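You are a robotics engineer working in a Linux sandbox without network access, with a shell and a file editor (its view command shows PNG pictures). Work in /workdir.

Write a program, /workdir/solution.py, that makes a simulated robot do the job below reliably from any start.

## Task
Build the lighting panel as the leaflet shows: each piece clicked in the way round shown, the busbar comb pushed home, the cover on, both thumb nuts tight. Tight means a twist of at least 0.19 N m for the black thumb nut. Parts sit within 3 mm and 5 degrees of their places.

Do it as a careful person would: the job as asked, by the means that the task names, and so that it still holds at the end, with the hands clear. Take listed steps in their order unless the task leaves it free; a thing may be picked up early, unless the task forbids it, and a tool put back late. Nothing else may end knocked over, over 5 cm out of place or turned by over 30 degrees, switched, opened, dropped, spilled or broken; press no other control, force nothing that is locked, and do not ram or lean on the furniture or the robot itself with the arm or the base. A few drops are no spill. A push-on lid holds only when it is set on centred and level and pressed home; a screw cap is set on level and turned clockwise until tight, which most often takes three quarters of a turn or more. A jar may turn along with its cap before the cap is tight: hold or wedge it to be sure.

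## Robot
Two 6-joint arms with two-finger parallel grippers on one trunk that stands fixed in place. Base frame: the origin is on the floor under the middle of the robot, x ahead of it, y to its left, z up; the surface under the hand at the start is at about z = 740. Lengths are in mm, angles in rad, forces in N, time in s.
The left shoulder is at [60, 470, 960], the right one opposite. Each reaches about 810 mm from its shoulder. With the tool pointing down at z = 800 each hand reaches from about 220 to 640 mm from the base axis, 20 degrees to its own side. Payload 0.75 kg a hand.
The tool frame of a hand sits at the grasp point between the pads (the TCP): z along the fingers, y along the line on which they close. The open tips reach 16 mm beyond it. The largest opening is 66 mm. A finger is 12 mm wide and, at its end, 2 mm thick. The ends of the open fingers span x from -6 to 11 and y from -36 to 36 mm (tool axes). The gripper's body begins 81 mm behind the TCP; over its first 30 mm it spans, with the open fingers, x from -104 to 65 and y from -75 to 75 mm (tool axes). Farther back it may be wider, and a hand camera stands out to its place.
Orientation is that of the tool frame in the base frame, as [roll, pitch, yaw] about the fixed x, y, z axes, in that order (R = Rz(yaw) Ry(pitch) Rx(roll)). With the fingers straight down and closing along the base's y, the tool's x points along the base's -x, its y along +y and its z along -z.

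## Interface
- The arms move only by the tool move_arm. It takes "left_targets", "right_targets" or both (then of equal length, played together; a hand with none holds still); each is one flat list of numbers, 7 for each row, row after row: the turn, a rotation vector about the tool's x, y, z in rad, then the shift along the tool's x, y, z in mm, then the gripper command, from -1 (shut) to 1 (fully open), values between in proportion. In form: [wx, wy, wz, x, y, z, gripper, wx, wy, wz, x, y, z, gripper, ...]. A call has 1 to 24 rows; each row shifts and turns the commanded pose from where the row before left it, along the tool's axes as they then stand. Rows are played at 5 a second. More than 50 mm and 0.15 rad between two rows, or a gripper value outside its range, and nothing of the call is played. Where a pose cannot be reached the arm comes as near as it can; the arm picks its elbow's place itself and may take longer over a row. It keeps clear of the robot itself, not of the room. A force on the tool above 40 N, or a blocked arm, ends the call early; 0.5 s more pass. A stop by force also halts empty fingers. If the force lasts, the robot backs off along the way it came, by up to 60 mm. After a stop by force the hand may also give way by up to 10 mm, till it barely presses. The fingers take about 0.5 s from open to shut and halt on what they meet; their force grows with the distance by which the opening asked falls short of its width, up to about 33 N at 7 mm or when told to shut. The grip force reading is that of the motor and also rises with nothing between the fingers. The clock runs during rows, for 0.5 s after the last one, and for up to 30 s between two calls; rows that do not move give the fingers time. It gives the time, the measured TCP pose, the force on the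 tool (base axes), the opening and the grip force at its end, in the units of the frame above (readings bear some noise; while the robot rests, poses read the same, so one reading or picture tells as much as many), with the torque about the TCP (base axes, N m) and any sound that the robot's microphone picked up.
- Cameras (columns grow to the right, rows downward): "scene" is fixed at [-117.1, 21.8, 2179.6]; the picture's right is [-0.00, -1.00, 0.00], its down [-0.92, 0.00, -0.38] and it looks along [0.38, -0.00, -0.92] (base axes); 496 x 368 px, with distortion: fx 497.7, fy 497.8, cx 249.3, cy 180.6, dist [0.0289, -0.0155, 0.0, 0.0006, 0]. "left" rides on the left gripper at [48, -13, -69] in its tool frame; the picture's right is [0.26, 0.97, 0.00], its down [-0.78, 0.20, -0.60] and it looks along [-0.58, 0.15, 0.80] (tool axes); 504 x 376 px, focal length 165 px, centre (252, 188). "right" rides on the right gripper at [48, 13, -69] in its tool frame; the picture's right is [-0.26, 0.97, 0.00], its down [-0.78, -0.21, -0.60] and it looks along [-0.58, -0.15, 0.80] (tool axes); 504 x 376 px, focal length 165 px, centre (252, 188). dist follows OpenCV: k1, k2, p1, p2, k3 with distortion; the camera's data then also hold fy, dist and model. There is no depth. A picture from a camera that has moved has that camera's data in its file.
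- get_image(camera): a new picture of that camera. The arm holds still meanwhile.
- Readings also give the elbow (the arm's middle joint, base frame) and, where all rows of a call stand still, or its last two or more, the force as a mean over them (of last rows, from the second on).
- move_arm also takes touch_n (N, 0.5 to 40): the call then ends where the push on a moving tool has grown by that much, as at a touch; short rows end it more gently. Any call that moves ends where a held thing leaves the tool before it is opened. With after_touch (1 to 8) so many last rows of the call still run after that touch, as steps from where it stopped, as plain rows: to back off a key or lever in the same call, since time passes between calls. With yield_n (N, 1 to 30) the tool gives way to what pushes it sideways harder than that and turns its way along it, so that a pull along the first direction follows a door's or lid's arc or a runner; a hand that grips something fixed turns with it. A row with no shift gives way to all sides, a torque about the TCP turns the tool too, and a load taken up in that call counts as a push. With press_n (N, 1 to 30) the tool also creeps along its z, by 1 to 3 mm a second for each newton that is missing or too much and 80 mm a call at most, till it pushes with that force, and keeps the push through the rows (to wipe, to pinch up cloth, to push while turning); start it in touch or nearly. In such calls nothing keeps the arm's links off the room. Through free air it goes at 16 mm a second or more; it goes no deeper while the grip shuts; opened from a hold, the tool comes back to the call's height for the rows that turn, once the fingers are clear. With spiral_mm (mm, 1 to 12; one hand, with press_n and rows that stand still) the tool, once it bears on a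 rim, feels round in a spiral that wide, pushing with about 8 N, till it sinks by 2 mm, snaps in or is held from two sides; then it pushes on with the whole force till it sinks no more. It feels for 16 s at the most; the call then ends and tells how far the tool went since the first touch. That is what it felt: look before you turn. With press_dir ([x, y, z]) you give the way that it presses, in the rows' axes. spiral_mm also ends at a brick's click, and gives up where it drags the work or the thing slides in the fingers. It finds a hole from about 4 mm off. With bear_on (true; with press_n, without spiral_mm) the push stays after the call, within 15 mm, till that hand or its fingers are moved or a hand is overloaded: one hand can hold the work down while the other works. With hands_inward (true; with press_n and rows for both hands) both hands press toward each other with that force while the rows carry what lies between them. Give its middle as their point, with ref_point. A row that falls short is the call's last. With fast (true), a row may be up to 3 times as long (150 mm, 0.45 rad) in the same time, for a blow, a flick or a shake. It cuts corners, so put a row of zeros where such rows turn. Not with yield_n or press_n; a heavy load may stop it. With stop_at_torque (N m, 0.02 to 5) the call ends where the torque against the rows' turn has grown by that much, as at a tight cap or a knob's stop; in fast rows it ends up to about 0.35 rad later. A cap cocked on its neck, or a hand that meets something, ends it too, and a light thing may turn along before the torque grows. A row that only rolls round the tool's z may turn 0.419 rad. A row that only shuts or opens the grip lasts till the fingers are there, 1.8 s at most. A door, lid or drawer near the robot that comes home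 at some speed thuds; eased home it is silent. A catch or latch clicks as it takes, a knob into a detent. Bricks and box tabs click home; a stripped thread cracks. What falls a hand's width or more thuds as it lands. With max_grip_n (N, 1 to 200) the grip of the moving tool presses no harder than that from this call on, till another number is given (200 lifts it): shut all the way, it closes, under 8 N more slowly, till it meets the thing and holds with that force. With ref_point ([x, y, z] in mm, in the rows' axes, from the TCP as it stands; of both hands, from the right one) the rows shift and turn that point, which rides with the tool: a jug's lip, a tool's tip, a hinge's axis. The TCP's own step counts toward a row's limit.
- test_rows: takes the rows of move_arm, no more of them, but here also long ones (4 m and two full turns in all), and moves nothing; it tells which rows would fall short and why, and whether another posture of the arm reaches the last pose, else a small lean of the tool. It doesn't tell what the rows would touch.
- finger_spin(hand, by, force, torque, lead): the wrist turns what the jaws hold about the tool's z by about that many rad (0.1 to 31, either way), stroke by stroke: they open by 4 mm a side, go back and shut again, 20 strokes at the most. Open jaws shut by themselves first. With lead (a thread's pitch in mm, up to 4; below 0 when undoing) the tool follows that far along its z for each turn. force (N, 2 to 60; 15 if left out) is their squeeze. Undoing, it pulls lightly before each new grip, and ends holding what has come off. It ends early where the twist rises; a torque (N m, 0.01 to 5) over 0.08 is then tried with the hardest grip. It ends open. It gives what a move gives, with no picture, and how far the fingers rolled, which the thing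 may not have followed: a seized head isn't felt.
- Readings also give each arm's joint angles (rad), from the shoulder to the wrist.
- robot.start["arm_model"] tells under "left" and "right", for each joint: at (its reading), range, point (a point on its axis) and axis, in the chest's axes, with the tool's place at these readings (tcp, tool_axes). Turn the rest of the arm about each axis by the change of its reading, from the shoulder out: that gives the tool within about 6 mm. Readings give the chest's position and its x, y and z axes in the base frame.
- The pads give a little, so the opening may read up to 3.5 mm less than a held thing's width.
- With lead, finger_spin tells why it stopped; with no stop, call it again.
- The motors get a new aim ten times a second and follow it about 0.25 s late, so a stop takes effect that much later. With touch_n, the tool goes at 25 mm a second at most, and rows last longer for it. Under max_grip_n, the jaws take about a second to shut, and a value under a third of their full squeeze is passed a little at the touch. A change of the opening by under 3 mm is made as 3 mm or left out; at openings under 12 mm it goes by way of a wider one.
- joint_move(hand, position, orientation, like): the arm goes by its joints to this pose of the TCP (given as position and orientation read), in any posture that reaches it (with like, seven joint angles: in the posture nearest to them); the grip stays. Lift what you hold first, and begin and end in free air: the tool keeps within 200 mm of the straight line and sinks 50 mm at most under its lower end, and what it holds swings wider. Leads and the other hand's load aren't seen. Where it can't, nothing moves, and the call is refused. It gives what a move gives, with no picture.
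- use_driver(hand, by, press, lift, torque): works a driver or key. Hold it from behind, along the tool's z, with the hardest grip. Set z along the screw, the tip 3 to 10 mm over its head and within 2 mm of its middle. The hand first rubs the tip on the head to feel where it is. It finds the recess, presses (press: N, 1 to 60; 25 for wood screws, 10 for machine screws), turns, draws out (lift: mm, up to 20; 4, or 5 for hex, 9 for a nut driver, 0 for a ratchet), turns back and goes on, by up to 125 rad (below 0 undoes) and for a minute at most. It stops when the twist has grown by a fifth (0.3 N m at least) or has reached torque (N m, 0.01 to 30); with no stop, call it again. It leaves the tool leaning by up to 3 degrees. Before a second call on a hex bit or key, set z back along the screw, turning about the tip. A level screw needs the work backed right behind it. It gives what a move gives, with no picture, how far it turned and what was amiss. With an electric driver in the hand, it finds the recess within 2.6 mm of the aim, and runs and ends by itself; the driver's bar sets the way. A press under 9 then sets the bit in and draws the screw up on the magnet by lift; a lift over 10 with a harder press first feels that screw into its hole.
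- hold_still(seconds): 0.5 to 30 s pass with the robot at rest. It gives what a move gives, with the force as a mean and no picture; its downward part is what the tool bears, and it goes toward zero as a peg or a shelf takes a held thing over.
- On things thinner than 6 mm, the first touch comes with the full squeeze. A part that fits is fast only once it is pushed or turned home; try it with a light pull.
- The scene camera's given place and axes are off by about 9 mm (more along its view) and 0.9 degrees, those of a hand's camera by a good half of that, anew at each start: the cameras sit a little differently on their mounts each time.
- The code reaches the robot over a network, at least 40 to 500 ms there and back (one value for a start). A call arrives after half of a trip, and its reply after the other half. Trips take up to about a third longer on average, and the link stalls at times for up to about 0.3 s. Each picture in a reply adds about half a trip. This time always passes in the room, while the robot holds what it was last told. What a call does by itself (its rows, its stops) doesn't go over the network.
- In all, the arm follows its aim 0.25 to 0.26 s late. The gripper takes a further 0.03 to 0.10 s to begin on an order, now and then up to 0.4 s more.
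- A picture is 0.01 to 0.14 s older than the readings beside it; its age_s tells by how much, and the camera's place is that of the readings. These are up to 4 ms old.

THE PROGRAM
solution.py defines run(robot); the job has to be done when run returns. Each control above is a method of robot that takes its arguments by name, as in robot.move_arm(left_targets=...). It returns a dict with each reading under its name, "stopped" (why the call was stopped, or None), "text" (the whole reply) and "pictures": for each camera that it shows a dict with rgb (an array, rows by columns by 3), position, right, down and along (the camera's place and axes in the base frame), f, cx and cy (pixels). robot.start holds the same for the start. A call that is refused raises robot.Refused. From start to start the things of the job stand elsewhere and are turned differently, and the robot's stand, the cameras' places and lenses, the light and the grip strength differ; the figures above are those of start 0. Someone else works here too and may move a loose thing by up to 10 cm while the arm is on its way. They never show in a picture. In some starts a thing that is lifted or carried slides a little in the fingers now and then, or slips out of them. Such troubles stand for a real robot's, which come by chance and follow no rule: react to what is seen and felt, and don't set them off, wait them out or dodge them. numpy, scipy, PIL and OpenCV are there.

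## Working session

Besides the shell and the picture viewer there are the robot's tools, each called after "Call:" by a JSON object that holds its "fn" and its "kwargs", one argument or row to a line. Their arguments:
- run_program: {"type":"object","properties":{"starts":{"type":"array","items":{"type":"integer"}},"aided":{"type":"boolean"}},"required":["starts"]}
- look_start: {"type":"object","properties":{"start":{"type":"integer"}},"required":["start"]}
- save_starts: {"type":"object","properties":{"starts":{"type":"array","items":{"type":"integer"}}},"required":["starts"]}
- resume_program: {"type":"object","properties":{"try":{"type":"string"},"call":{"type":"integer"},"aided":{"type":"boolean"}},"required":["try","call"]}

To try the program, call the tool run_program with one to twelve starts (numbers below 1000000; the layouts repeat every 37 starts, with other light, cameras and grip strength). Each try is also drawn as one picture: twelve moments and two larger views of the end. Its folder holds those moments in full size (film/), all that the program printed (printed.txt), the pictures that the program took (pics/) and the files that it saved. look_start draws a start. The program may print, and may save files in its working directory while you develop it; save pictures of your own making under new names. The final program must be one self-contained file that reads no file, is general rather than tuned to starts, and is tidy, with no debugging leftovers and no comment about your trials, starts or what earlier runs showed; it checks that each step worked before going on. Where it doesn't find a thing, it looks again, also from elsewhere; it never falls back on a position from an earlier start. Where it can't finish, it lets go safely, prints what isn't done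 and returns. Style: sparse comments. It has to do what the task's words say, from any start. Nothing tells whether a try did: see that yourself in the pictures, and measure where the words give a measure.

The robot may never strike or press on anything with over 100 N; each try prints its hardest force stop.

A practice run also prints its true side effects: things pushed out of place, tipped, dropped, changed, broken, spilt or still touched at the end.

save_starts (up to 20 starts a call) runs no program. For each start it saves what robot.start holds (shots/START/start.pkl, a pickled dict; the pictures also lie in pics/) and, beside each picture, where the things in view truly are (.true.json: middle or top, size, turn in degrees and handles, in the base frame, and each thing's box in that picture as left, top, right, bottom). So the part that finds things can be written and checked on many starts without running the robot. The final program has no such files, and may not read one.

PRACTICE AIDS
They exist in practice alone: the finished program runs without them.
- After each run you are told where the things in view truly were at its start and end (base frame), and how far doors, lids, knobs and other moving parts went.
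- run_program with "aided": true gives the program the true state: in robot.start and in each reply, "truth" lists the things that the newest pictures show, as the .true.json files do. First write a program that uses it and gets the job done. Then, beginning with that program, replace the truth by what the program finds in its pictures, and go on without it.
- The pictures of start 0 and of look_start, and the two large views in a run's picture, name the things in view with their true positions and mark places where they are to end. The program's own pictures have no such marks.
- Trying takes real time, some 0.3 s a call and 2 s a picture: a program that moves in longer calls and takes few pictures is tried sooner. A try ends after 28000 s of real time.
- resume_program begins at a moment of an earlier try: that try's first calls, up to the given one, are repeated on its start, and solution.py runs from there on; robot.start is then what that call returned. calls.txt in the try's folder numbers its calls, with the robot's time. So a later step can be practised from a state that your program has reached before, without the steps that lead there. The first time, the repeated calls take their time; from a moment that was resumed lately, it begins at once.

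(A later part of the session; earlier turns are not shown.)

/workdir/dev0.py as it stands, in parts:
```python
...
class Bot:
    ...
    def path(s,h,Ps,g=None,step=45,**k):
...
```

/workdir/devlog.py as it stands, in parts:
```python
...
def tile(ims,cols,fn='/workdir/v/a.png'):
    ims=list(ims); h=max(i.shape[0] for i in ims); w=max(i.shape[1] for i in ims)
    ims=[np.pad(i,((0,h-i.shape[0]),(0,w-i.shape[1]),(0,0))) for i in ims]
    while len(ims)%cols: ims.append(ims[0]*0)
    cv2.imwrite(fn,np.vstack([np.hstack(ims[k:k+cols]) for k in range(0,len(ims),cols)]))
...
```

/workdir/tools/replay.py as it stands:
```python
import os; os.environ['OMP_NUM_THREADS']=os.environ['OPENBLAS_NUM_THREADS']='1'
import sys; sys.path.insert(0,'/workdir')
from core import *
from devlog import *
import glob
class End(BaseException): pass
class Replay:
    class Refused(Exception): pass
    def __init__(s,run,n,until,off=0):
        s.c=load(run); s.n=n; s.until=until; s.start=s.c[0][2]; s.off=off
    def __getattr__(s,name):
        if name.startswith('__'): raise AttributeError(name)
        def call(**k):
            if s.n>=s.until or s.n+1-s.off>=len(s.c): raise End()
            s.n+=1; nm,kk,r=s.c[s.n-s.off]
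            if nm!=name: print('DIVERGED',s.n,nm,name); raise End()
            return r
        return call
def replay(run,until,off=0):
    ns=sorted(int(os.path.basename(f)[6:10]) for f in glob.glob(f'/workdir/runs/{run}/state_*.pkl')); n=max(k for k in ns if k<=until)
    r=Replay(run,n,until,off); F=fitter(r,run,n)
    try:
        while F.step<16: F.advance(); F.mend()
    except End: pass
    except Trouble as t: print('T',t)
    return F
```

Call:
{"fn": "run_program", "kwargs": {
  "starts": [403,404,406,407,409,410,412,413],
  "aided": true
}}

```text
start 403: the program ran to its end; ended at 2482 s after 1297 calls; force stops 0; side effects: none; picture: runs/062_start403/film.png
truly, at the start (base frame, mm): busbar comb middle [272.0, 77.0, 748.0], turned -140.0 degrees; white panel cover middle [397.0, 484.0, 766.0], turned -86.0 degrees; blue neutral bar middle [576.0, 177.0, 748.0], turned -104.0 degrees; green earth bar middle [573.0, 375.0, 748.0], turned 88.0 degrees; red main switch middle [665.0, -267.0, 758.0], turned 119.0 degrees; black earth leakage trip middle [308.0, -78.0, 758.0], turned -73.0 degrees; green breaker middle [308.0, -190.0, 778.0], turned -83.0 degrees; green breaker middle [419.0, -71.0, 778.0], turned -98.0 degrees; yellow breaker middle [325.0, -244.0, 778.0], turned -73.0 degrees; blue breaker middle [320.0, -150.0, 778.0], turned -87.0 degrees; blue breaker middle [443.0, -184.0, 778.0], turned -71.0 degrees; grey time switch middle [509.0, -389.0, 758.0], turned -120.0 degrees; white blanking piece middle [582.0, 12.0, 749.0], turned -104.0 degrees; black end stop middle [422.0, -283.0, 745.0], turned 60.0 degrees; black thumb nut middle [588.0, -65.0, 748.0], turned -20.0 degrees; black thumb nut middle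 [260.0, -371.0, 748.0], turned -133.0 degrees
truly, at the end (base frame, mm): white panel cover middle [425.0, 125.0, 790.0], turned -90.0 degrees; red main switch middle [425.0, 215.0, 784.0], turned -90.0 degrees; black earth leakage trip middle [425.0, 179.0, 784.0], turned -90.0 degrees; green breaker middle [425.0, 134.0, 784.0], turned -90.0 degrees; green breaker middle [425.0, 152.0, 784.0], turned -90.0 degrees; yellow breaker middle [425.0, 116.0, 784.0], turned -90.0 degrees; blue breaker middle [425.0, 98.0, 784.0], turned -90.0 degrees; blue breaker middle [425.0, 80.0, 784.0], turned -90.0 degrees; grey time switch middle [425.0, 53.0, 782.0], turned -90.0 degrees; white blanking piece middle [425.0, 26.0, 779.0], turned -90.0 degrees; black thumb nut middle [425.0, -4.0, 802.0], turned -22.0 degrees; black thumb nut middle [425.0, 254.0, 802.0], turned -1.0 degrees
step 16 call 1297 cpu 252 wall 1316 MB 379

start 404: the program ran to its end; ended at 2111 s after 1281 calls; force stops 0; side effects: none; picture: runs/062_start404/film.png
truly, at the start (base frame, mm): busbar comb middle [594.0, 106.0, 748.0], turned 92.0 degrees; white panel cover middle [347.0, 465.0, 766.0], turned -95.0 degrees; blue neutral bar middle [542.0, 189.0, 748.0], turned -94.0 degrees; green earth bar middle [603.0, 465.0, 748.0], turned -40.0 degrees; red main switch middle [698.0, -338.0, 758.0], turned -54.0 degrees; black earth leakage trip middle [288.0, -27.0, 758.0], turned -18.0 degrees; green breaker middle [343.0, -111.0, 778.0], turned -89.0 degrees; green breaker middle [526.0, -66.0, 778.0], turned -74.0 degrees; yellow breaker middle [375.0, -258.0, 778.0], turned -113.0 degrees; blue breaker middle [324.0, -174.0, 778.0], turned -91.0 degrees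; blue breaker middle [425.0, -173.0, 778.0], turned -77.0 degrees; grey time switch middle [438.0, -373.0, 758.0], turned -119.0 degrees; white blanking piece middle [285.0, 201.0, 774.0], turned 138.0 degrees; black end stop middle [545.0, -125.0, 745.0], turned -81.0 degrees; black thumb nut middle [605.0, -17.0, 748.0], turned 44.0 degrees; black thumb nut middle [591.0, -262.0, 748.0], turned -136.0 degrees
truly, at the end (base frame, mm): white panel cover middle [425.0, 124.0, 790.0], turned -90.0 degrees; red main switch middle [425.0, 215.0, 784.0], turned -90.0 degrees; black earth leakage trip middle [425.0, 179.0, 784.0], turned -90.0 degrees; green breaker middle [425.0, 152.0, 784.0], turned -90.0 degrees; green breaker middle [425.0, 134.0, 784.0], turned -90.0 degrees; yellow breaker middle [425.0, 116.0, 784.0], turned -90.0 degrees; blue breaker middle [425.0, 80.0, 784.0], turned -90.0 degrees; blue breaker middle [425.0, 98.0, 784.0], turned -90.0 degrees; grey time switch middle [425.0, 53.0, 782.0], turned -90.0 degrees; white blanking piece middle [425.0, 26.0, 779.0], turned -90.0 degrees; black thumb nut middle [425.0, 254.0, 802.0], turned 74.0 degrees; black thumb nut middle [425.0, -4.0, 802.0], turned -109.0 degrees
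step 16 call 1281 cpu 142 wall 1014 MB 327

start 406: the program ran to its end; ended at 2509 s after 1321 calls; force stops 0; side effects: none; picture: runs/062_start406/film.png
truly, at the start (base frame, mm): busbar comb middle [239.0, 13.0, 748.0], turned -53.0 degrees; white panel cover middle [353.0, 393.0, 766.0], turned -96.0 degrees; blue neutral bar middle [251.0, 186.0, 748.0], turned -26.0 degrees; green earth bar middle [662.0, 210.0, 748.0], turned -119.0 degrees; red main switch middle [470.0, -458.0, 758.0], turned 133.0 degrees; black earth leakage trip middle [259.0, -208.0, 758.0], turned 98.0 degrees; green breaker middle [295.0, -346.0, 778.0], turned -90.0 degrees; green breaker middle [397.0, -238.0, 778.0], turned -84.0 degrees; yellow breaker middle [267.0, -411.0, 778.0], turned -112.0 degrees; blue breaker middle [278.0, -305.0, 778.0], turned -81.0 degrees; blue breaker middle [418.0, -363.0, 778.0], turned -85.0 degrees; grey time switch middle [545.0, -270.0, 758.0], turned -164.0 degrees; white blanking piece middle [557.0, -125.0, 749.0], turned 130.0 degrees; black end stop middle [362.0, -520.0, 745.0], turned -160.0 degrees; black thumb nut middle [604.0, -504.0, 748.0], turned -175.0 degrees; black thumb nut middle [373.0, -287.0, 748.0], turned 113.0 degrees
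truly, at the end (base frame, mm): white panel cover middle [375.0, -25.0, 790.0], turned -90.0 degrees; red main switch middle [375.0, 65.0, 784.0], turned -90.0 degrees; black earth leakage trip middle [375.0, 29.0, 784.0], turned -90.0 degrees; green breaker middle [375.0, -16.0, 784.0], turned -90.0 degrees; green breaker middle [375.0, 2.0, 784.0], turned -90.0 degrees; yellow breaker middle [375.0, -34.0, 784.0], turned -90.0 degrees; blue breaker middle [375.0, -70.0, 784.0], turned -90.0 degrees; blue breaker middle [375.0, -52.0, 784.0], turned -90.0 degrees; grey time switch middle [375.0, -97.0, 782.0], turned -90.0 degrees; white blanking piece middle [375.0, -124.0, 779.0], turned -90.0 degrees; black thumb nut middle [375.0, 104.0, 802.0], turned -136.0 degrees; black thumb nut middle [375.0, -154.0, 802.0], turned -15.0 degrees
step 16 call 1321 cpu 199 wall 1226 MB 403

start 407: the program ran to its end; ended at 2470 s after 1345 calls; force stops 0; side effects: none; picture: runs/062_start407/film.png
truly, at the start (base frame, mm): busbar comb middle [332.0, 77.0, 748.0], turned 89.0 degrees; white panel cover middle [408.0, 410.0, 766.0], turned -91.0 degrees; blue neutral bar middle [574.0, 322.0, 748.0], turned -150.0 degrees; green earth bar middle [698.0, 419.0, 748.0], turned -154.0 degrees; red main switch middle [504.0, -431.0, 758.0], turned 16.0 degrees; black earth leakage trip middle [407.0, -116.0, 758.0], turned -13.0 degrees; green breaker middle [367.0, -265.0, 778.0], turned -91.0 degrees; green breaker middle [597.0, -148.0, 778.0], turned -80.0 degrees; yellow breaker middle [398.0, -327.0, 778.0], turned -68.0 degrees; blue breaker middle [334.0, -210.0, 778.0], turned -81.0 degrees; blue breaker middle [521.0, -268.0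, 778.0], turned -107.0 degrees; grey time switch middle [634.0, -293.0, 758.0], turned -170.0 degrees; white blanking piece middle [320.0, -61.0, 749.0], turned -166.0 degrees; black end stop middle [636.0, -68.0, 745.0], turned -52.0 degrees; black thumb nut middle [766.0, -360.0, 748.0], turned 75.0 degrees; black thumb nut middle [555.0, -335.0, 748.0], turned 175.0 degrees
truly, at the end (base frame, mm): white panel cover middle [475.0, 75.0, 790.0], turned -90.0 degrees; red main switch middle [475.0, 165.0, 784.0], turned -90.0 degrees; black earth leakage trip middle [475.0, 129.0, 784.0], turned -90.0 degrees; green breaker middle [475.0, 102.0, 784.0], turned -90.0 degrees; green breaker middle [475.0, 84.0, 784.0], turned -90.0 degrees; yellow breaker middle [475.0, 66.0, 784.0], turned -90.0 degrees; blue breaker middle [475.0, 30.0, 784.0], turned -90.0 degrees; blue breaker middle [475.0, 48.0, 784.0], turned -90.0 degrees; grey time switch middle [475.0, 3.0, 782.0], turned -90.0 degrees; white blanking piece middle [475.0, -24.0, 779.0], turned -90.0 degrees; black thumb nut middle [475.0, -54.0, 802.0], turned -31.0 degrees; black thumb nut middle [475.0, 204.0, 802.0], turned -108.0 degrees
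step 16 call 1345 cpu 178 wall 1218 MB 345

start 409: the program ran to its end; ended at 2374 s after 1318 calls; force stops 0; side effects: none; picture: runs/062_start409/film.png
truly, at the start (base frame, mm): busbar comb middle [279.0, 20.0, 748.0], turned 77.0 degrees; white panel cover middle [391.0, 489.0, 766.0], turned -89.0 degrees; blue neutral bar middle [724.0, 516.0, 748.0], turned 78.0 degrees; green earth bar middle [600.0, 327.0, 748.0], turned 102.0 degrees; red main switch middle [576.0, -67.0, 758.0], turned -77.0 degrees; black earth leakage trip middle [330.0, -104.0, 778.0], turned -93.0 degrees; green breaker middle [317.0, -206.0, 778.0], turned -104.0 degrees; green breaker middle [456.0, -101.0, 778.0], turned -93.0 degrees; yellow breaker middle [382.0, -293.0, 778.0], turned -81.0 degrees; blue breaker middle [414.0, -54.0, 778.0], turned -96.0 degrees; blue breaker middle [441.0, -224.0, 778.0], turned -95.0 degrees; grey time switch middle [585.0, 58.0, 758.0], turned -154.0 degrees; white blanking piece middle [608.0, -368.0, 749.0], turned 170.0 degrees; black end stop middle [556.0, -270.0, 745.0], turned -34.0 degrees; black thumb nut middle [677.0, -219.0, 748.0], turned 21.0 degrees; black thumb nut middle [283.0, -349.0, 748.0], turned 66.0 degrees
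truly, at the end (base frame, mm): white panel cover middle [424.0, 126.0, 790.0], turned -90.0 degrees; red main switch middle [425.0, 215.0, 784.0], turned -90.0 degrees; black earth leakage trip middle [425.0, 179.0, 784.0], turned -90.0 degrees; green breaker middle [425.0, 134.0, 784.0], turned -90.0 degrees; green breaker middle [425.0, 152.0, 784.0], turned -91.0 degrees; yellow breaker middle [425.0, 116.0, 784.0], turned -90.0 degrees; blue breaker middle [425.0, 98.0, 784.0], turned -90.0 degrees; blue breaker middle [425.0, 80.0, 784.0], turned -90.0 degrees; grey time switch middle [425.0, 53.0, 782.0], turned -90.0 degrees; white blanking piece middle [425.0, 26.0, 779.0], turned -90.0 degrees; black thumb nut middle [425.0, -4.0, 802.0], turned 26.0 degrees; black thumb nut middle [425.0, 254.0, 802.0], turned -11.0 degrees
Setback: the black end stop is not held as was thought.
Setback: the black end stop is not held as was thought.
Setback: the black end stop is not held as was thought.
Setback: the black end stop is not held as was thought.
step 16 call 1318 cpu 173 wall 1135 MB 422

start 410: the program ran to its end; ended at 2434 s after 1365 calls; force stops 0; side effects: none; picture: runs/062_start410/film.png
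truly, at the start (base frame, mm): busbar comb middle [261.0, 43.0, 748.0], turned 89.0 degrees; white panel cover middle [411.0, 541.0, 766.0], turned 6.0 degrees; blue neutral bar middle [320.0, 327.0, 748.0], turned -60.0 degrees; green earth bar middle [707.0, 422.0, 748.0], turned -88.0 degrees; red main switch middle [572.0, -200.0, 758.0], turned 112.0 degrees; black earth leakage trip middle [520.0, -374.0, 758.0], turned 28.0 degrees; green breaker middle [435.0, -131.0, 778.0], turned -88.0 degrees; green breaker middle [420.0, -78.0, 778.0], turned -106.0 degrees; yellow breaker middle [338.0, -249.0, 778.0], turned -77.0 degrees; blue breaker middle [320.0, -150.0, 778.0], turned -100.0 degrees; blue breaker middle [422.0, -181.0, 778.0], turned -73.0 degrees; grey time switch middle [603.0, -18.0, 758.0], turned 1.0 degrees; white blanking piece middle [707.0, -284.0, 749.0], turned -36.0 degrees; black end stop middle [323.0, -71.0, 745.0], turned 26.0 degrees; black thumb nut middle [533.0, -102.0, 748.0], turned 122.0 degrees; black thumb nut middle [437.0, -253.0, 748.0], turned 153.0 degrees
truly, at the end (base frame, mm): white panel cover middle [425.0, 125.0, 790.0], turned -90.0 degrees; red main switch middle [425.0, 215.0, 784.0], turned -90.0 degrees; black earth leakage trip middle [425.0, 179.0, 784.0], turned -90.0 degrees; green breaker middle [425.0, 134.0, 784.0], turned -90.0 degrees; green breaker middle [425.0, 152.0, 784.0], turned -90.0 degrees; yellow breaker middle [425.0, 116.0, 784.0], turned -90.0 degrees; blue breaker middle [425.0, 98.0, 784.0], turned -90.0 degrees; blue breaker middle [425.0, 80.0, 784.0], turned -90.0 degrees; grey time switch middle [425.0, 53.0, 782.0], turned -90.0 degrees; white blanking piece middle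 [425.0, 26.0, 779.0], turned -90.0 degrees; black thumb nut middle [425.0, -4.0, 802.0], turned 117.0 degrees; black thumb nut middle [425.0, 254.0, 802.0], turned 73.0 degrees
Setback: the grey time switch is not as it was.
step 16 call 1365 cpu 167 wall 1204 MB 410

start 412: the program ran to its end; ended at 2532 s after 1447 calls; force stops 0; side effects: none; picture: runs/062_start412/film.png
truly, at the start (base frame, mm): busbar comb middle [286.0, 46.0, 748.0], turned 94.0 degrees; white panel cover middle [410.0, 384.0, 766.0], turned 74.0 degrees; blue neutral bar middle [636.0, 127.0, 748.0], turned -173.0 degrees; green earth bar middle [628.0, 359.0, 748.0], turned 23.0 degrees; red main switch middle [363.0, -398.0, 758.0], turned -105.0 degrees; black earth leakage trip middle [338.0, -97.0, 758.0], turned -31.0 degrees; green breaker middle [504.0, -318.0, 778.0], turned -53.0 degrees; green breaker middle [486.0, -171.0, 778.0], turned -75.0 degrees; yellow breaker middle [340.0, -259.0, 778.0], turned -76.0 degrees; blue breaker middle [356.0, -199.0, 778.0], turned -88.0 degrees; blue breaker middle [536.0, -254.0, 778.0], turned -101.0 degrees; grey time switch middle [606.0, -166.0, 758.0], turned -61.0 degrees; white blanking piece middle [339.0, 34.0, 749.0], turned 84.0 degrees; black end stop middle [584.0, -450.0, 745.0], turned -54.0 degrees; black thumb nut middle [632.0, -279.0, 748.0], turned 162.0 degrees; black thumb nut middle [686.0, -257.0, 748.0], turned -164.0 degrees
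truly, at the end (base frame, mm): white panel cover middle [475.0, 74.0, 790.0], turned -90.0 degrees; red main switch middle [475.0, 165.0, 784.0], turned -90.0 degrees; black earth leakage trip middle [475.0, 129.0, 784.0], turned -90.0 degrees; green breaker middle [475.0, 102.0, 784.0], turned -90.0 degrees; green breaker middle [475.0, 84.0, 784.0], turned -90.0 degrees; yellow breaker middle [475.0, 66.0, 784.0], turned -90.0 degrees; blue breaker middle [475.0, 30.0, 784.0], turned -90.0 degrees; blue breaker middle [475.0, 48.0, 784.0], turned -90.0 degrees; grey time switch middle [475.0, 3.0, 782.0], turned -90.0 degrees; white blanking piece middle [475.0, -24.0, 779.0], turned -90.0 degrees; black thumb nut middle [475.0, 204.0, 802.0], turned 53.0 degrees; black thumb nut middle [475.0, -54.0, 802.0], turned -158.0 degrees
Setback: the fingers missed the black end stop.
Setback: the black end stop is not held as was thought.
Setback: the black end stop is not held as was thought.
Setback: the black end stop is not held as was thought.
step 16 call 1447 cpu 199 wall 1282 MB 409

start 413: the program ran to its end; ended at 2404 s after 1312 calls; force stops 0; side effects: none; picture: runs/062_start413/film.png
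truly, at the start (base frame, mm): busbar comb middle [580.0, 85.0, 748.0], turned 110.0 degrees; white panel cover middle [411.0, 467.0, 766.0], turned 83.0 degrees; blue neutral bar middle [583.0, 395.0, 748.0], turned -31.0 degrees; green earth bar middle [690.0, 445.0, 748.0], turned -154.0 degrees; red main switch middle [479.0, -265.0, 778.0], turned -79.0 degrees; black earth leakage trip middle [455.0, -365.0, 758.0], turned -81.0 degrees; green breaker middle [340.0, -193.0, 778.0], turned -85.0 degrees; green breaker middle [450.0, -114.0, 778.0], turned -85.0 degrees; yellow breaker middle [313.0, -254.0, 778.0], turned -93.0 degrees; blue breaker middle [351.0, -103.0, 778.0], turned -97.0 degrees; blue breaker middle [463.0, -200.0, 778.0], turned -106.0 degrees; grey time switch middle [572.0, -99.0, 758.0], turned -53.0 degrees; white blanking piece middle [265.0, -333.0, 749.0], turned 67.0 degrees; black end stop middle [663.0, -304.0, 745.0], turned 84.0 degrees; black thumb nut middle [369.0, -325.0, 748.0], turned -138.0 degrees; black thumb nut middle [695.0, -171.0, 748.0], turned -137.0 degrees
truly, at the end (base frame, mm): white panel cover middle [425.0, 125.0, 790.0], turned -90.0 degrees; red main switch middle [425.0, 215.0, 784.0], turned -90.0 degrees; black earth leakage trip middle [425.0, 179.0, 784.0], turned -90.0 degrees; green breaker middle [425.0, 134.0, 784.0], turned -89.0 degrees; green breaker middle [425.0, 152.0, 784.0], turned -90.0 degrees; yellow breaker middle [425.0, 116.0, 784.0], turned -90.0 degrees; blue breaker middle [425.0, 98.0, 784.0], turned -90.0 degrees; blue breaker middle [425.0, 80.0, 784.0], turned -90.0 degrees; grey time switch middle [425.0, 53.0, 782.0], turned -90.0 degrees; white blanking piece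 middle [425.0, 26.0, 779.0], turned -90.0 degrees; black thumb nut middle [425.0, 254.0, 802.0], turned 148.0 degrees; black thumb nut middle [425.0, -4.0, 802.0], turned 11.0 degrees
step 16 call 1312 cpu 180 wall 1161 MB 400
```

```bash
cd /workdir; export OMP_NUM_THREADS=1 OPENBLAS_NUM_THREADS=1; python tools/verify.py 062 | cut -c1-200; for s in 409 412; do echo == $s; awk '/== step 11/,/== step 12/' runs/062_start$s/log.txt | cut -c1-130 | grep -v "bear\|nudged"; done; cat tools/vw.py tools/tr.py
```

```text
062_start403 1297 calls 2482s {'snap': 12} stops [] ['white panel cover [0.  0.  2.2] yaw 0 tilt 0']
062_start404 1281 calls 2111s {'snap': 12} stops [] ['white panel cover [1.  0.  2.2] yaw 0 tilt 0']
062_start406 1321 calls 2509s {'snap': 12} stops [] ['white panel cover [0.  0.  2.2] yaw 0 tilt 0']
062_start407 1345 calls 2470s {'snap': 12} stops [] ['white panel cover [0.  0.  2.2] yaw 0 tilt 0']
062_start409 1318 calls 2374s {'snap': 12} stops [] ['white panel cover [-1.  -1.   2.2] yaw 0 tilt 0']
062_start410 1365 calls 2434s {'snap': 12} stops [] ['white panel cover [0.  0.  2.2] yaw 0 tilt 0']
062_start412 1447 calls 2532s {'snap': 12} stops [] ['white panel cover [1.  0.  2.2] yaw 0 tilt 0']
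062_start413 1312 calls 2404s {'snap': 12} stops [] ['white panel cover [0.  0.  2.2] yaw 0 tilt 0']
== 409
 == step 11 black end stop call 476 view 64 cpu 95
  takeR passL setL takeR fitR 42 cost 11.08 call 476 tilt 0.0 room 66.77
   look 0.67 [2373.9    0.9    0.8    1. ] [ 1.4  0.5 -1.1  0.1  0.1  0.2] 655.1
   near 15 [-0.2  0.5 -0.1 -0.3  0.9  0.1] [0. 0. 0. 0. 0. 0.]
   in width 50.9 51.4
   held 0.67 0.67 0.67 [ 0.1 -0.2 -0.3  0.9  2.  -0.1] 50.9 2060.19
  passL setL takeR fitR 160 cost 10.14 call 484 tilt 45.74 room 56.7
   held 0.56 0.57 0.56 [-0.   0.  -0.1 -0.7  0.2  0.4] 50.9 2941.64
   near 27 [-1.1 -0.2  0.2  0.3 -0.2 -0.4] [-0.6 -0.   1.  -0.  -0.   0.1]
   in width 8.5 9.6
   held 0.82 0.83 0.82 [-0.8 -0.1 -1.   1.2  0.6 -0.5] 8.3 3414.13
  setL takeR fitR 320 cost 5.31 call 498 tilt 15.64 room 29.37
   held 0.68 0.69 0.68 [-0.   0.1  0.1 -0.2  0.1  0. ] 8.3 3827.15
   down 5 [-0.2  1.6 -1.4 -0.5 -0.3  0. ] [0.7 0.6 7.2]
  takeR fitR 70 cost 1.86 call 507 tilt 20.0 room 68.81
   look 0.74 [684.    0.8   0.7   1. ] [-1.5  2.   0.2 -0.  -0.  -0.6] 3827.15
   near 15 [ 0.  -0.   0.1 -0.1 -0.1 -0. ] [0. 0. 0. 0. 0. 0.]
   in width 50.9 51.4
   held 0.61 0.62 0.61 [ 0.4  0.1 -0.4  0.   0.   0.2] 50.9 3910.28
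  fitR 320 cost 1.04 call 515 tilt 19.94 room 58.69
   held 0.67 0.67 0.67 [ 0.1 -2.  -0.3 -6.4  0.1 -0.2] 50.9 4042.72
   panel 0.56 [0.1 0.6 0.5 0.1 0.3 0.2] miss [ 8.2 -0.6 75.1  0.  -6.5 -0.5]
   hover [ 2.5  0.  55. ] [ 3.2  0.2 54.9 -0.1 -0.5 -0.2]
   wide 5.83 13.46
   held 0.38 0.41 0.38 [ 0.1  1.9  0.7  7.4 -0.2  0.3] 50.9 4150.27
  trouble at call 520
Setback: the black end stop is not held as was thought.
  fitR 320 cost 1.12 call 520 tilt 18.97 room 55.8
   held 0.7 0.7 0.7 [-0.1 -2.  -0.6 -7.4  0.1 -0.2] 50.9 4277.79
  trouble at call 522
Setback: the black end stop is not held as was thought.
  fitR 320 cost 1.28 call 522 tilt 26.37 room 62.15
   wide 11.95 18.75
   held 0.46 0.47 0.46 [ 0.1  2.   0.9  7.6 -0.2  0.3] 50.9 4382.05
  trouble at call 524
Setback: the black end stop is not held as was thought.
  fitR 320 cost 4.11 call 524 tilt 18.81 room 55.43
   held 0.7 0.7 0.7 [-0.1 -2.1 -0.5 -7.6  0.2 -0.3] 50.9 4517.26
  trouble at call 526
Setback: the black end stop is not held as was thought.
  setR takeR fitR 320 cost 5.01 call 526 tilt 26.37 room 98.11
   held 0.63 0.63 0.63 [ 1.1 -1.5  0.4 -5.6 -3.2  0.2] 50.9 4705.99
   down 5 [-0.6 -0.2 -2.1 -0.1  0.1  0.3] [-2.7 -0.7  5.9]
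  takeR fitR 71 cost 1.8 call 536 tilt 20.0 room 91.94
   look 0.72 [1568.4    0.7    0.7    1. ] [-0.7 -0.6 -1.1 -0.1 -0.   0.2] 4705.99
   near 15 [-0.2 -0.4  0.2  0.1 -0.1  0. ] [0. 0. 0. 0. 0. 0.]
   in width 50.9 51.4
   held 0.75 0.76 0.75 [ 0.1 -0.6  0.1 -0.6  0.2 -0.2] 50.9 5436.02
  fitR 320 cost 0.87 call 546 tilt 19.58 room 52.56
   held 0.66 0.67 0.66 [-0.  -0.3  0.2  0.1 -0.   0.1] 50.9 5919.74
   panel 0.54 [ 0.6  0.5 -0.4 -0.   0.3 -0. ] miss [ 5.7 -0.3 75.6  0.3  0.   0. ]
   hover [ 2.5  0.  55. ] [ 3.3  0.5 55.2 -0.   0.  -0.2]
   held 0.68 0.68 0.68 [ 0.   0.  -0.   0.   0.2 -0. ] 50.9 6461.74
   panel 0.52 [ 0.3  0.4 -0.3 -0.   0.3  0. ] miss [ 3.3  0.6 55.1 -0.2  0.  -0.3]
   hover [ 1.5  0.  10. ] [ 1.4 -0.3  9.3 -0.6 -0.5  0.3]
   held 0.58 0.58 0.58 [-0.1 -0.3 -0.  -0.  -0.2  0.2] 50.9 6777.61
   panel 0.48 [ 0.4  1.  -0.5  0.2 -0.  -0.1] miss [ 2.4 -0.3  9.8 -0.7 -0.8  0.7]
   hover [0.  0.  7.8] [ 0.8  0.3  7.8 -0.1 -0.4 -0.2]
 == step 12 busbar comb call 567 view 82 cpu 103
== 412
 == step 11 black end stop call 565 view 72 cpu 115
  takeR passL setL takeR fitR 42 cost 10.98 call 565 tilt 0.0 room 69.02
   look 0.72 [1954.7    0.8    0.8    1. ] [-0.6  0.6  0.4  0.1  0.1 -0.1] 424.74
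   near 15 [-0.7 -0.7 -0.8 -0.1  0.5 -0.4] [0. 0. 0. 0. 0. 0.]
   in width 0.0 51.4
   forget black end stop [ 588.  -445.4  744.8]
  trouble at call 575
Setback: the fingers missed the black end stop.
  takeR passL setL takeR fitR 41 cost 11.08 call 581 tilt 10.0 room 40.67
   look 0.67 [1672.9    0.8    0.8    1. ] [ 0.5 -0.5  0.4 -0.  -0.  -0.2] 446.95
   near 15 [ 0.1 -0.6  0.6  0.1  0.1 -0.4] [0. 0. 0. 0. 0. 0.]
   in width 50.8 51.4
   held 0.69 0.69 0.69 [-0.  -0.  -0.2 -0.4 -0.4 -0.1] 50.8 1425.88
  passL setL takeR fitR 160 cost 10.01 call 592 tilt 49.47 room 62.46
   held 0.73 0.75 0.73 [-0.   0.1 -0.3 -1.6  0.3  0.3] 50.8 2115.71
   near 27 [ 0.2  0.6 -0.7 -0.2  0.2 -0.1] [-0.3  0.   0.5 -0.  -0.  -0. ]
   in width 8.5 9.6
   held 0.79 0.8 0.79 [ 0.5 -0.5 -0.3  0.7 -0.2  0.2] 8.5 2529.2
  setL takeR fitR 320 cost 5.24 call 608 tilt 14.54 room 46.96
   held 0.72 0.73 0.72 [-0.   0.1  0.2  0.2  0.1  0.2] 8.5 2944.88
   down 1 [ 1.5 -0.6  0.9  0.4 -0.1  0.1] [-3.5  7.5  3.9]
  takeR fitR 70 cost 1.88 call 615 tilt 20.0 room 71.06
   look 0.81 [619.6   0.8   0.8   1. ] [-0.9  0.8  0.2 -0.  -0.  -0.2] 2944.88
   near 15 [-1.5 -0.5 -1.  -0.3  0.3 -0.1] [0. 0. 0. 0. 0. 0.]
   in width 50.8 51.4
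   held 0.68 0.69 0.68 [-0.1 -0.1 -0.5  0.2 -0.4  0. ] 50.8 3068.61
  fitR 320 cost 1.33 call 627 tilt 20.91 room 55.14
   wide 16.36 22.03
   held 0.54 0.57 0.54 [ 0.  -2.1 -0.5 -3.5  0.1 -0.3] 50.8 3194.39
   panel 0.57 [-0.5  0.7 -0.1 -0.   0.2  0.1] miss [ 6.3 -0.  74.9  0.  -3.5 -0.7]
   hover [ 2.5  0.  55. ] [ 2.4  0.8 55.5 -0.1 -0.1 -0.1]
   wide 5.28 13.99
   held 0.35 0.4 0.51 [ -0.1  -5.7  -5.1 -33.8  -0.2   0.5] 50.8 3238.82
  trouble at call 632
Setback: the black end stop is not held as was thought.
  setR takeR fitR 320 cost 7.59 call 632 tilt 31.76 room 78.45
   held 0.32 0.8 0.8 [-2.1  3.6 -2.1 22.9 13.   0. ] 50.8 3227.03
  trouble at call 634
Setback: the black end stop is not held as was thought.
  fitR 320 cost 1.63 call 634 tilt 31.91 room 66.81
   held 0.57 0.54 0.57 [ 0.  -0.3  0.6 -0.2 -0.   0.1] 50.8 3211.28
   panel 0.55 [-0.2  0.8 -0.1 -0.1  0.1  0.2] miss [ 3.6 -1.  76.6  0.3  0.1 -0.1]
   hover [ 2.5  0.  55. ] [-1.6  3.5 62.9  1.6  3.2 -0.5]
   held 0.55 0.74 0.74 [-0.2 -0.8 11.2 -0.1 -0.3  0.3] 50.9 3264.3
  trouble at call 642
Setback: the black end stop is not held as was thought.
  fitR 320 cost 4.65 call 642 tilt 32.24 room 64.99
   held 0.59 0.59 0.59 [ 0.  -0.1 -0.1  0.3 -0.  -0.1] 50.9 3272.9
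   panel 0.55 [-0.5  0.8 -0.3 -0.1  0.2  0.1] miss [ 6.   1.2 74.   0.1  0.5 -0.3]
   hover [ 2.5  0.  55. ] [ 4.2  1.7 54.2  0.1 -0.2 -0.1]
   wide 9.46 23.8
   held 0.48 0.5 0.48 [-0.  -0.   0.2 -0.1  0.1 -0. ] 50.9 3284.54
   panel 0.57 [-0.3  0.8 -0.2 -0.1  0.3  0.2] miss [ 4.3  1.4 54.2  0.1 -0.2 -0.2]
   hover [ 1.5  0.  10. ] [ 3.5  2.6 10.9  0.3  0.1 -0.9]
   wide 8.3 13.02
   held 0.44 0.35 0.44 [-0.  -0.1  0.1 -0.2 -0.1  0.1] 50.9 3311.77
   panel 0.51 [-0.3  1.1 -1.  -0.4 -0.1  0.3] miss [ 3.8  2.2 11.3  0.   0.2 -0.8]
   hover [0.  0.  7.8] [ 2.3  1.2  8.5 -0.1 -0.5  0.2]
   hover [ 0.  -0.5  7.8] [ 2.2  1.2  8.3 -0.1  0.6 -0.3]
   hover [ 0.  -0.5  8.8] [ 2.3  1.   8.6 -0.1 -0.3 -0.2]
   wide 9.77 18.49
   held 0.44 0.44 0.44 [ 0.   0.2 -0.6  0.4  0.2 -0.5] 50.9 3322.22
   panel 0.5 [-0.2  0.8 -1.1 -0.5 -0.1  0.3] miss [ 1.6  0.9  7.9 -0.2  0.1 -0.8]
   hover [ 0.  -0.5  7.8] [ 1.6  0.7  7.9 -0.1 -0.2 -0. ]
   hover [ 0.  -1.   7.8] [ 1.6  0.5  8.  -0.1 -0.1 -0.6]
 == step 12 busbar comb call 696 view 89 cpu 129
import sys,cv2; sys.path.insert(0,'/workdir')
from devlog import tile
run=sys.argv[1]; s=float(sys.argv[2]); cols=int(sys.argv[3])
tile([cv2.putText(cv2.resize(cv2.imread(f'/workdir/runs/{run}/views/{int(i):03d}.jpg'),None,fx=s,fy=s,interpolation=cv2.INTER_AREA),i,(5,20),0,.7,(0,255,255),2) for i in sys.argv[4:]],cols)
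from replay import *
run,name,a,b=sys.argv[1],sys.argv[2],int(sys.argv[3]),int(sys.argv[4]); c=load(run); prev=None
for i in range(a,min(b,len(c))):
    r=c[i][2]; t=[(x['centre'],x['yaw'],x['tilt']) for x in truth(r) if name in x['name']]
    hand=[h for h in HANDS if h+'_targets' in c[i][1]]
    if t!=prev or len(sys.argv)>5: print(i,c[i][0],t,*[(h[0],np.round(r[h+'_position']).tolist(),r[h+'_width']) for h in hand])
    prev=t
```

```bash
cd /workdir && export OMP_NUM_THREADS=1 OPENBLAS_NUM_THREADS=1; python - <<'E'
import sys,cv2; sys.path.insert(0,'/workdir')
from devlog import tile
ims=[]
for run,ids in (('062_start409',(71,72,73,74)),('062_start412',(80,81,82,83))):
    for i in ids:
        im=cv2.imread(f'/workdir/runs/{run}/views/{i:03d}.jpg')[250:600,330:700]
        im=(255*(im/255.)**0.7).astype('uint8')
        ims.append(cv2.putText(im,f'{run[-3:]} {i}',(5,20),0,.6,(0,255,255),2))
tile(ims,4)
E
sed -n '/^class Edges/,$p' src/40_view.py
```

```text
class Edges:
    """Points along the edges that one thing should show in a view, with the step in colour across each."""

    def __init__(self, view, shape, pose, others=(), step=2.5):
        eye, R = view.pose[:3, 3], view.pose[:3, :3]
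        lines = apply(pose, shape.segments(apply(inv(pose), eye)))
        a, b = (lines[:, 0] - eye) @ R, (lines[:, 1] - eye) @ R
        lo, hi = np.zeros(len(a)), np.ones(len(a))
        w, h = view.size / 2 / view.f + 0.02
        for plane in ([1, 0, w], [-1, 0, w], [0, 1, h], [0, -1, h]):
            da, db = a @ plane, b @ plane
            cut = da / np.where(da == db, 1e-9, da - db)
            lo = np.where(da < 0, np.where(db < 0, 2, np.maximum(lo, cut)), lo)
            hi = np.where(db < 0, np.minimum(hi, cut), hi)
        k = np.flatnonzero(hi > lo)
        za, zb = (np.maximum(a[k, 2] + s[k] * (b - a)[k, 2], 1) for s in (lo, hi))
        pa, pb = ((a[k] + s[k, None] * (b - a)[k])[:, :2] / z[:, None] * view.f for s, z in ((lo, za), (hi, zb)))
        length = np.linalg.norm(pb - pa, axis=1)
        count = np.where(length > 0.5, np.maximum(np.rint(length / step), 1), 0).astype(int)
        j = np.repeat(np.arange(len(k)), count)
        s = (np.arange(len(j)) - np.repeat(np.cumsum(count) - count, count) + 0.5) / count[j]
        px = pa[j] + s[:, None] * (pb - pa)[j] + view.centre
        keep = view.free(px)
        j, s, px = j[keep], s[keep], px[keep]
        line = k[j]
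        along = lo[line] + (hi - lo)[line] * s * za[j] / (s * za[j] + (1 - s) * zb[j])
        pts = lines[line, 0] + along[:, None] * (lines[line, 1] - lines[line, 0])
        normal = (pb - pa)[j] @ [[0, 1], [-1, 0]] / length[j, None]
        z = (pts - eye) @ R[:, 2]
        things = [(shape, pose), *others]
        seen = np.flatnonzero(cast(things, eye, view.rays(px))[0] > z - 0.4)
        sides = cast(things, eye, view.rays(np.r_[px[seen] + 1.1 * normal[seen], px[seen] - 1.1 * normal[seen]]))
        plus, minus = sides[1].reshape(2, -1, 3)
        jump = (plus - minus) @ TINT.T
        strong = np.linalg.norm(jump, axis=1) > 14
        i = seen[strong]
        self.view, self.pts, self.px, self.normal = view, pts[i], px[i], normal[i]
        self.even = 1 / np.sqrt(1 + np.bincount(line[i], minlength=1)[line[i]] / 8)
        self.contrast = np.linalg.norm(jump[strong], axis=1)
        self.jump = jump[strong] / self.contrast[:, None]
        self.weight = np.minimum(length[j] / count[j] / 2.5, step / 2.5)[i] * np.minimum(self.contrast / 45, 1)
        self.weight *= np.where(self.pts[:, 2] < TABLE + 1.0, 0.5, 1)
        self.centre = apply(pose, shape.centre)
        m = np.c_[self.normal * view.f, -((self.px - view.centre) * self.normal).sum(1)] / z[i, None] @ R.T
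        self.J = np.c_[m, np.cross(self.pts - self.centre, m)]

    def rate(self, d):
        """From slopes of the tint across the edges: their size the expected way, and their likeness (0 to 1)."""
        g = np.einsum('n...c,nc->n...', d, self.jump)
        side = np.sqrt(np.maximum((d * d).sum(-1) - g * g, 0))
        s = np.maximum(g - 0.5 * side - 1.5, 0)
        return g, s / (s + (3 + 0.1 * self.contrast).reshape(-1, *[1] * (g.ndim - 1)))

    def scan(self, reach):
        """Finds the likely edges within reach (pixels) of each point."""
        offsets = np.arange(-reach - 2, reach + 3.0)
        px = self.px[:, None] + offsets[:, None] * self.normal[:, None]
        t = self.view.sample(px, self.view.tint)
        g, like = self.rate(t[:, 2:] - t[:, :-2])
        mid = g[:, 1:-1]
        peak = (mid >= g[:, :-2]) & (mid > g[:, 2:]) & self.view.free(px[:, 2:-2], 1)
        self.like = like[:, 1:-1] * peak
        best = np.argsort(-self.like, axis=1)[:, :4]
        sub = 0.5 * (g[:, :-2] - g[:, 2:]) / np.minimum(g[:, :-2] - 2 * mid + g[:, 2:], -1e-6)
        self.found = np.take_along_axis(offsets[2:-2] + np.clip(sub, -0.5, 0.5), best, 1)
        self.sure = np.take_along_axis(self.like, best, 1)

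    def match(self, twist, scale):
        """Residual and weight of the best candidate of each point after this twist."""
        r = self.found - (self.J @ twist)[:, None]
        w = self.sure * np.exp(-0.5 * (r / scale) ** 2)
        i, k = np.arange(len(r)), w.argmax(1)
        return r[i, k], w[i, k] * self.weight

    def settle(self, twist, prior, bias, scales):
        """Robust least squares from a first twist; prior is an information matrix about -bias."""
        for scale in scales:
            r, w = self.match(twist, scale)
            w = w * self.even
            H = self.J.T @ (self.J * (w / (2 * scale * scale))[:, None])
            twist = twist + np.linalg.solve(H + prior, self.J.T @ (w * r) / (2 * scale * scale) - prior @ (twist + bias))
        return twist, H


class Fit:
    """The pose that best lays a shape's edges on a picture, from a guess with covariance cov about its centre."""

    def __init__(self, view, shape, pose, cov, others=()):
        cov = cov + spread(0.02, 0.02)
        prior, root = np.linalg.inv(cov), np.linalg.cholesky(cov)
        self.pose, self.twist, self.info, self.share, self.support = pose, np.zeros(6), np.zeros((6, 6)), 0.0, 0.0
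        rng = np.random.default_rng(0)
        for stage in range(4):
            e = self.edges = Edges(view, shape, self.pose, others)
            if e.weight.sum() < 3:
                self.share = self.support = 0.0
                return
            sigma = float(np.percentile(np.linalg.norm(e.J @ root, axis=1), 80)) * (1, 0.35, 0, 0)[stage]
            reach = int(np.clip(3 * sigma + 2, 3, 30))
            e.scan(reach)
            starts = [np.zeros(6)]
            if sigma > 1:
                tries = rng.normal(size=(3000, 6)) @ root.T * (1.15, 0.4)[stage]
                blur = cv2.GaussianBlur(e.like.astype(np.float32), (2 * reach + 1, 1), max(0.8, sigma / 4), borderType=0)
                i = np.arange(0, len(e.J), 1 + len(e.J) // 400)
                at = np.clip(np.rint(e.J[i] @ tries.T).astype(int) + reach, 0, 2 * reach)
                starts += list(tries[np.argsort(-((e.weight * e.even)[i] @ blur[i[:, None], at]))[:12]])
            scales = np.r_[np.geomspace(max(1.2, sigma / 3), 0.8, 5), 0.7, 0.7]
            results = []
            for t in starts:
                t, H = e.settle(t, prior, self.twist, scales)
                results.append((e.match(t, 0.9)[1] @ e.even - 0.2 * (t + self.twist) @ prior @ (t + self.twist), t, H))
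            _, t, self.info = max(results, key=lambda r: r[0])
            self.pose = twisted(self.pose, t, e.centre)
            self.twist = gap(pose, self.pose, shape.centre)
            matched = e.match(t, 0.9)[1]
            cells = np.unique(np.rint(e.px / 2.5) @ [1, 1000], return_inverse=True)[1]
            self.share, self.support = matched.sum() / e.weight.sum(), (matched / np.bincount(cells)[cells]).sum()
            if sigma <= 1 and np.abs(e.J @ t).max() < 0.8 or self.share < 0.1:
                break


def sweep(view, shape, poses, radius, others=(), keep=3):
    """Slides each pose over the bench within radius; gives the best (score, pose) pairs."""
    results = []
    slopes = None
    for pose in poses:
        e = Edges(view, shape, pose, others, step=3.0)
        if e.weight.sum() < 3:
            continue
        i = np.arange(0, len(e.px), 1 + len(e.px) // 120)
        move = [view.project(e.pts[i] + d)[0] - e.px[i] for d in (X, Y)]
        scale = float(np.sqrt(np.median((move[0] ** 2 + move[1] ** 2).sum(1)) / 2))
        if slopes is None:
            blur = float(np.clip(0.035 * shape.radius * scale, 0.6, 2.5))
            smooth = cv2.GaussianBlur(view.tint, (0, 0), blur)
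            slopes = [cv2.Sobel(smooth, -1, a, 1 - a, ksize=1) * (0.6 + 0.5 * blur) * (view.hidden == 0)[..., None]
                      for a in (1, 0)]
        pitch = max(1.4 * blur / scale, radius / 12)
        grid = np.mgrid[-radius:radius + 1e-6:pitch, -radius:radius + 1e-6:pitch].reshape(2, -1).T
        grid = grid[np.linalg.norm(grid, axis=1) <= radius * 1.1]
        px = e.px[i, None] + move[0][:, None] * grid[:, :1] + move[1][:, None] * grid[:, 1:]
        d = sum(view.sample(px, slopes[a]) * e.normal[i, a, None, None] for a in (0, 1))
        e.jump, e.contrast = e.jump[i], e.contrast[i]
        score = e.weight[i] @ (e.rate(d)[1] * view.free(px)) / (e.weight[i].sum() + 2)
        results.append((float(score.max()), shifted(pose, np.r_[grid[score.argmax()], 0])))
    return sorted(results, key=lambda r: -r[0])[:keep]
```

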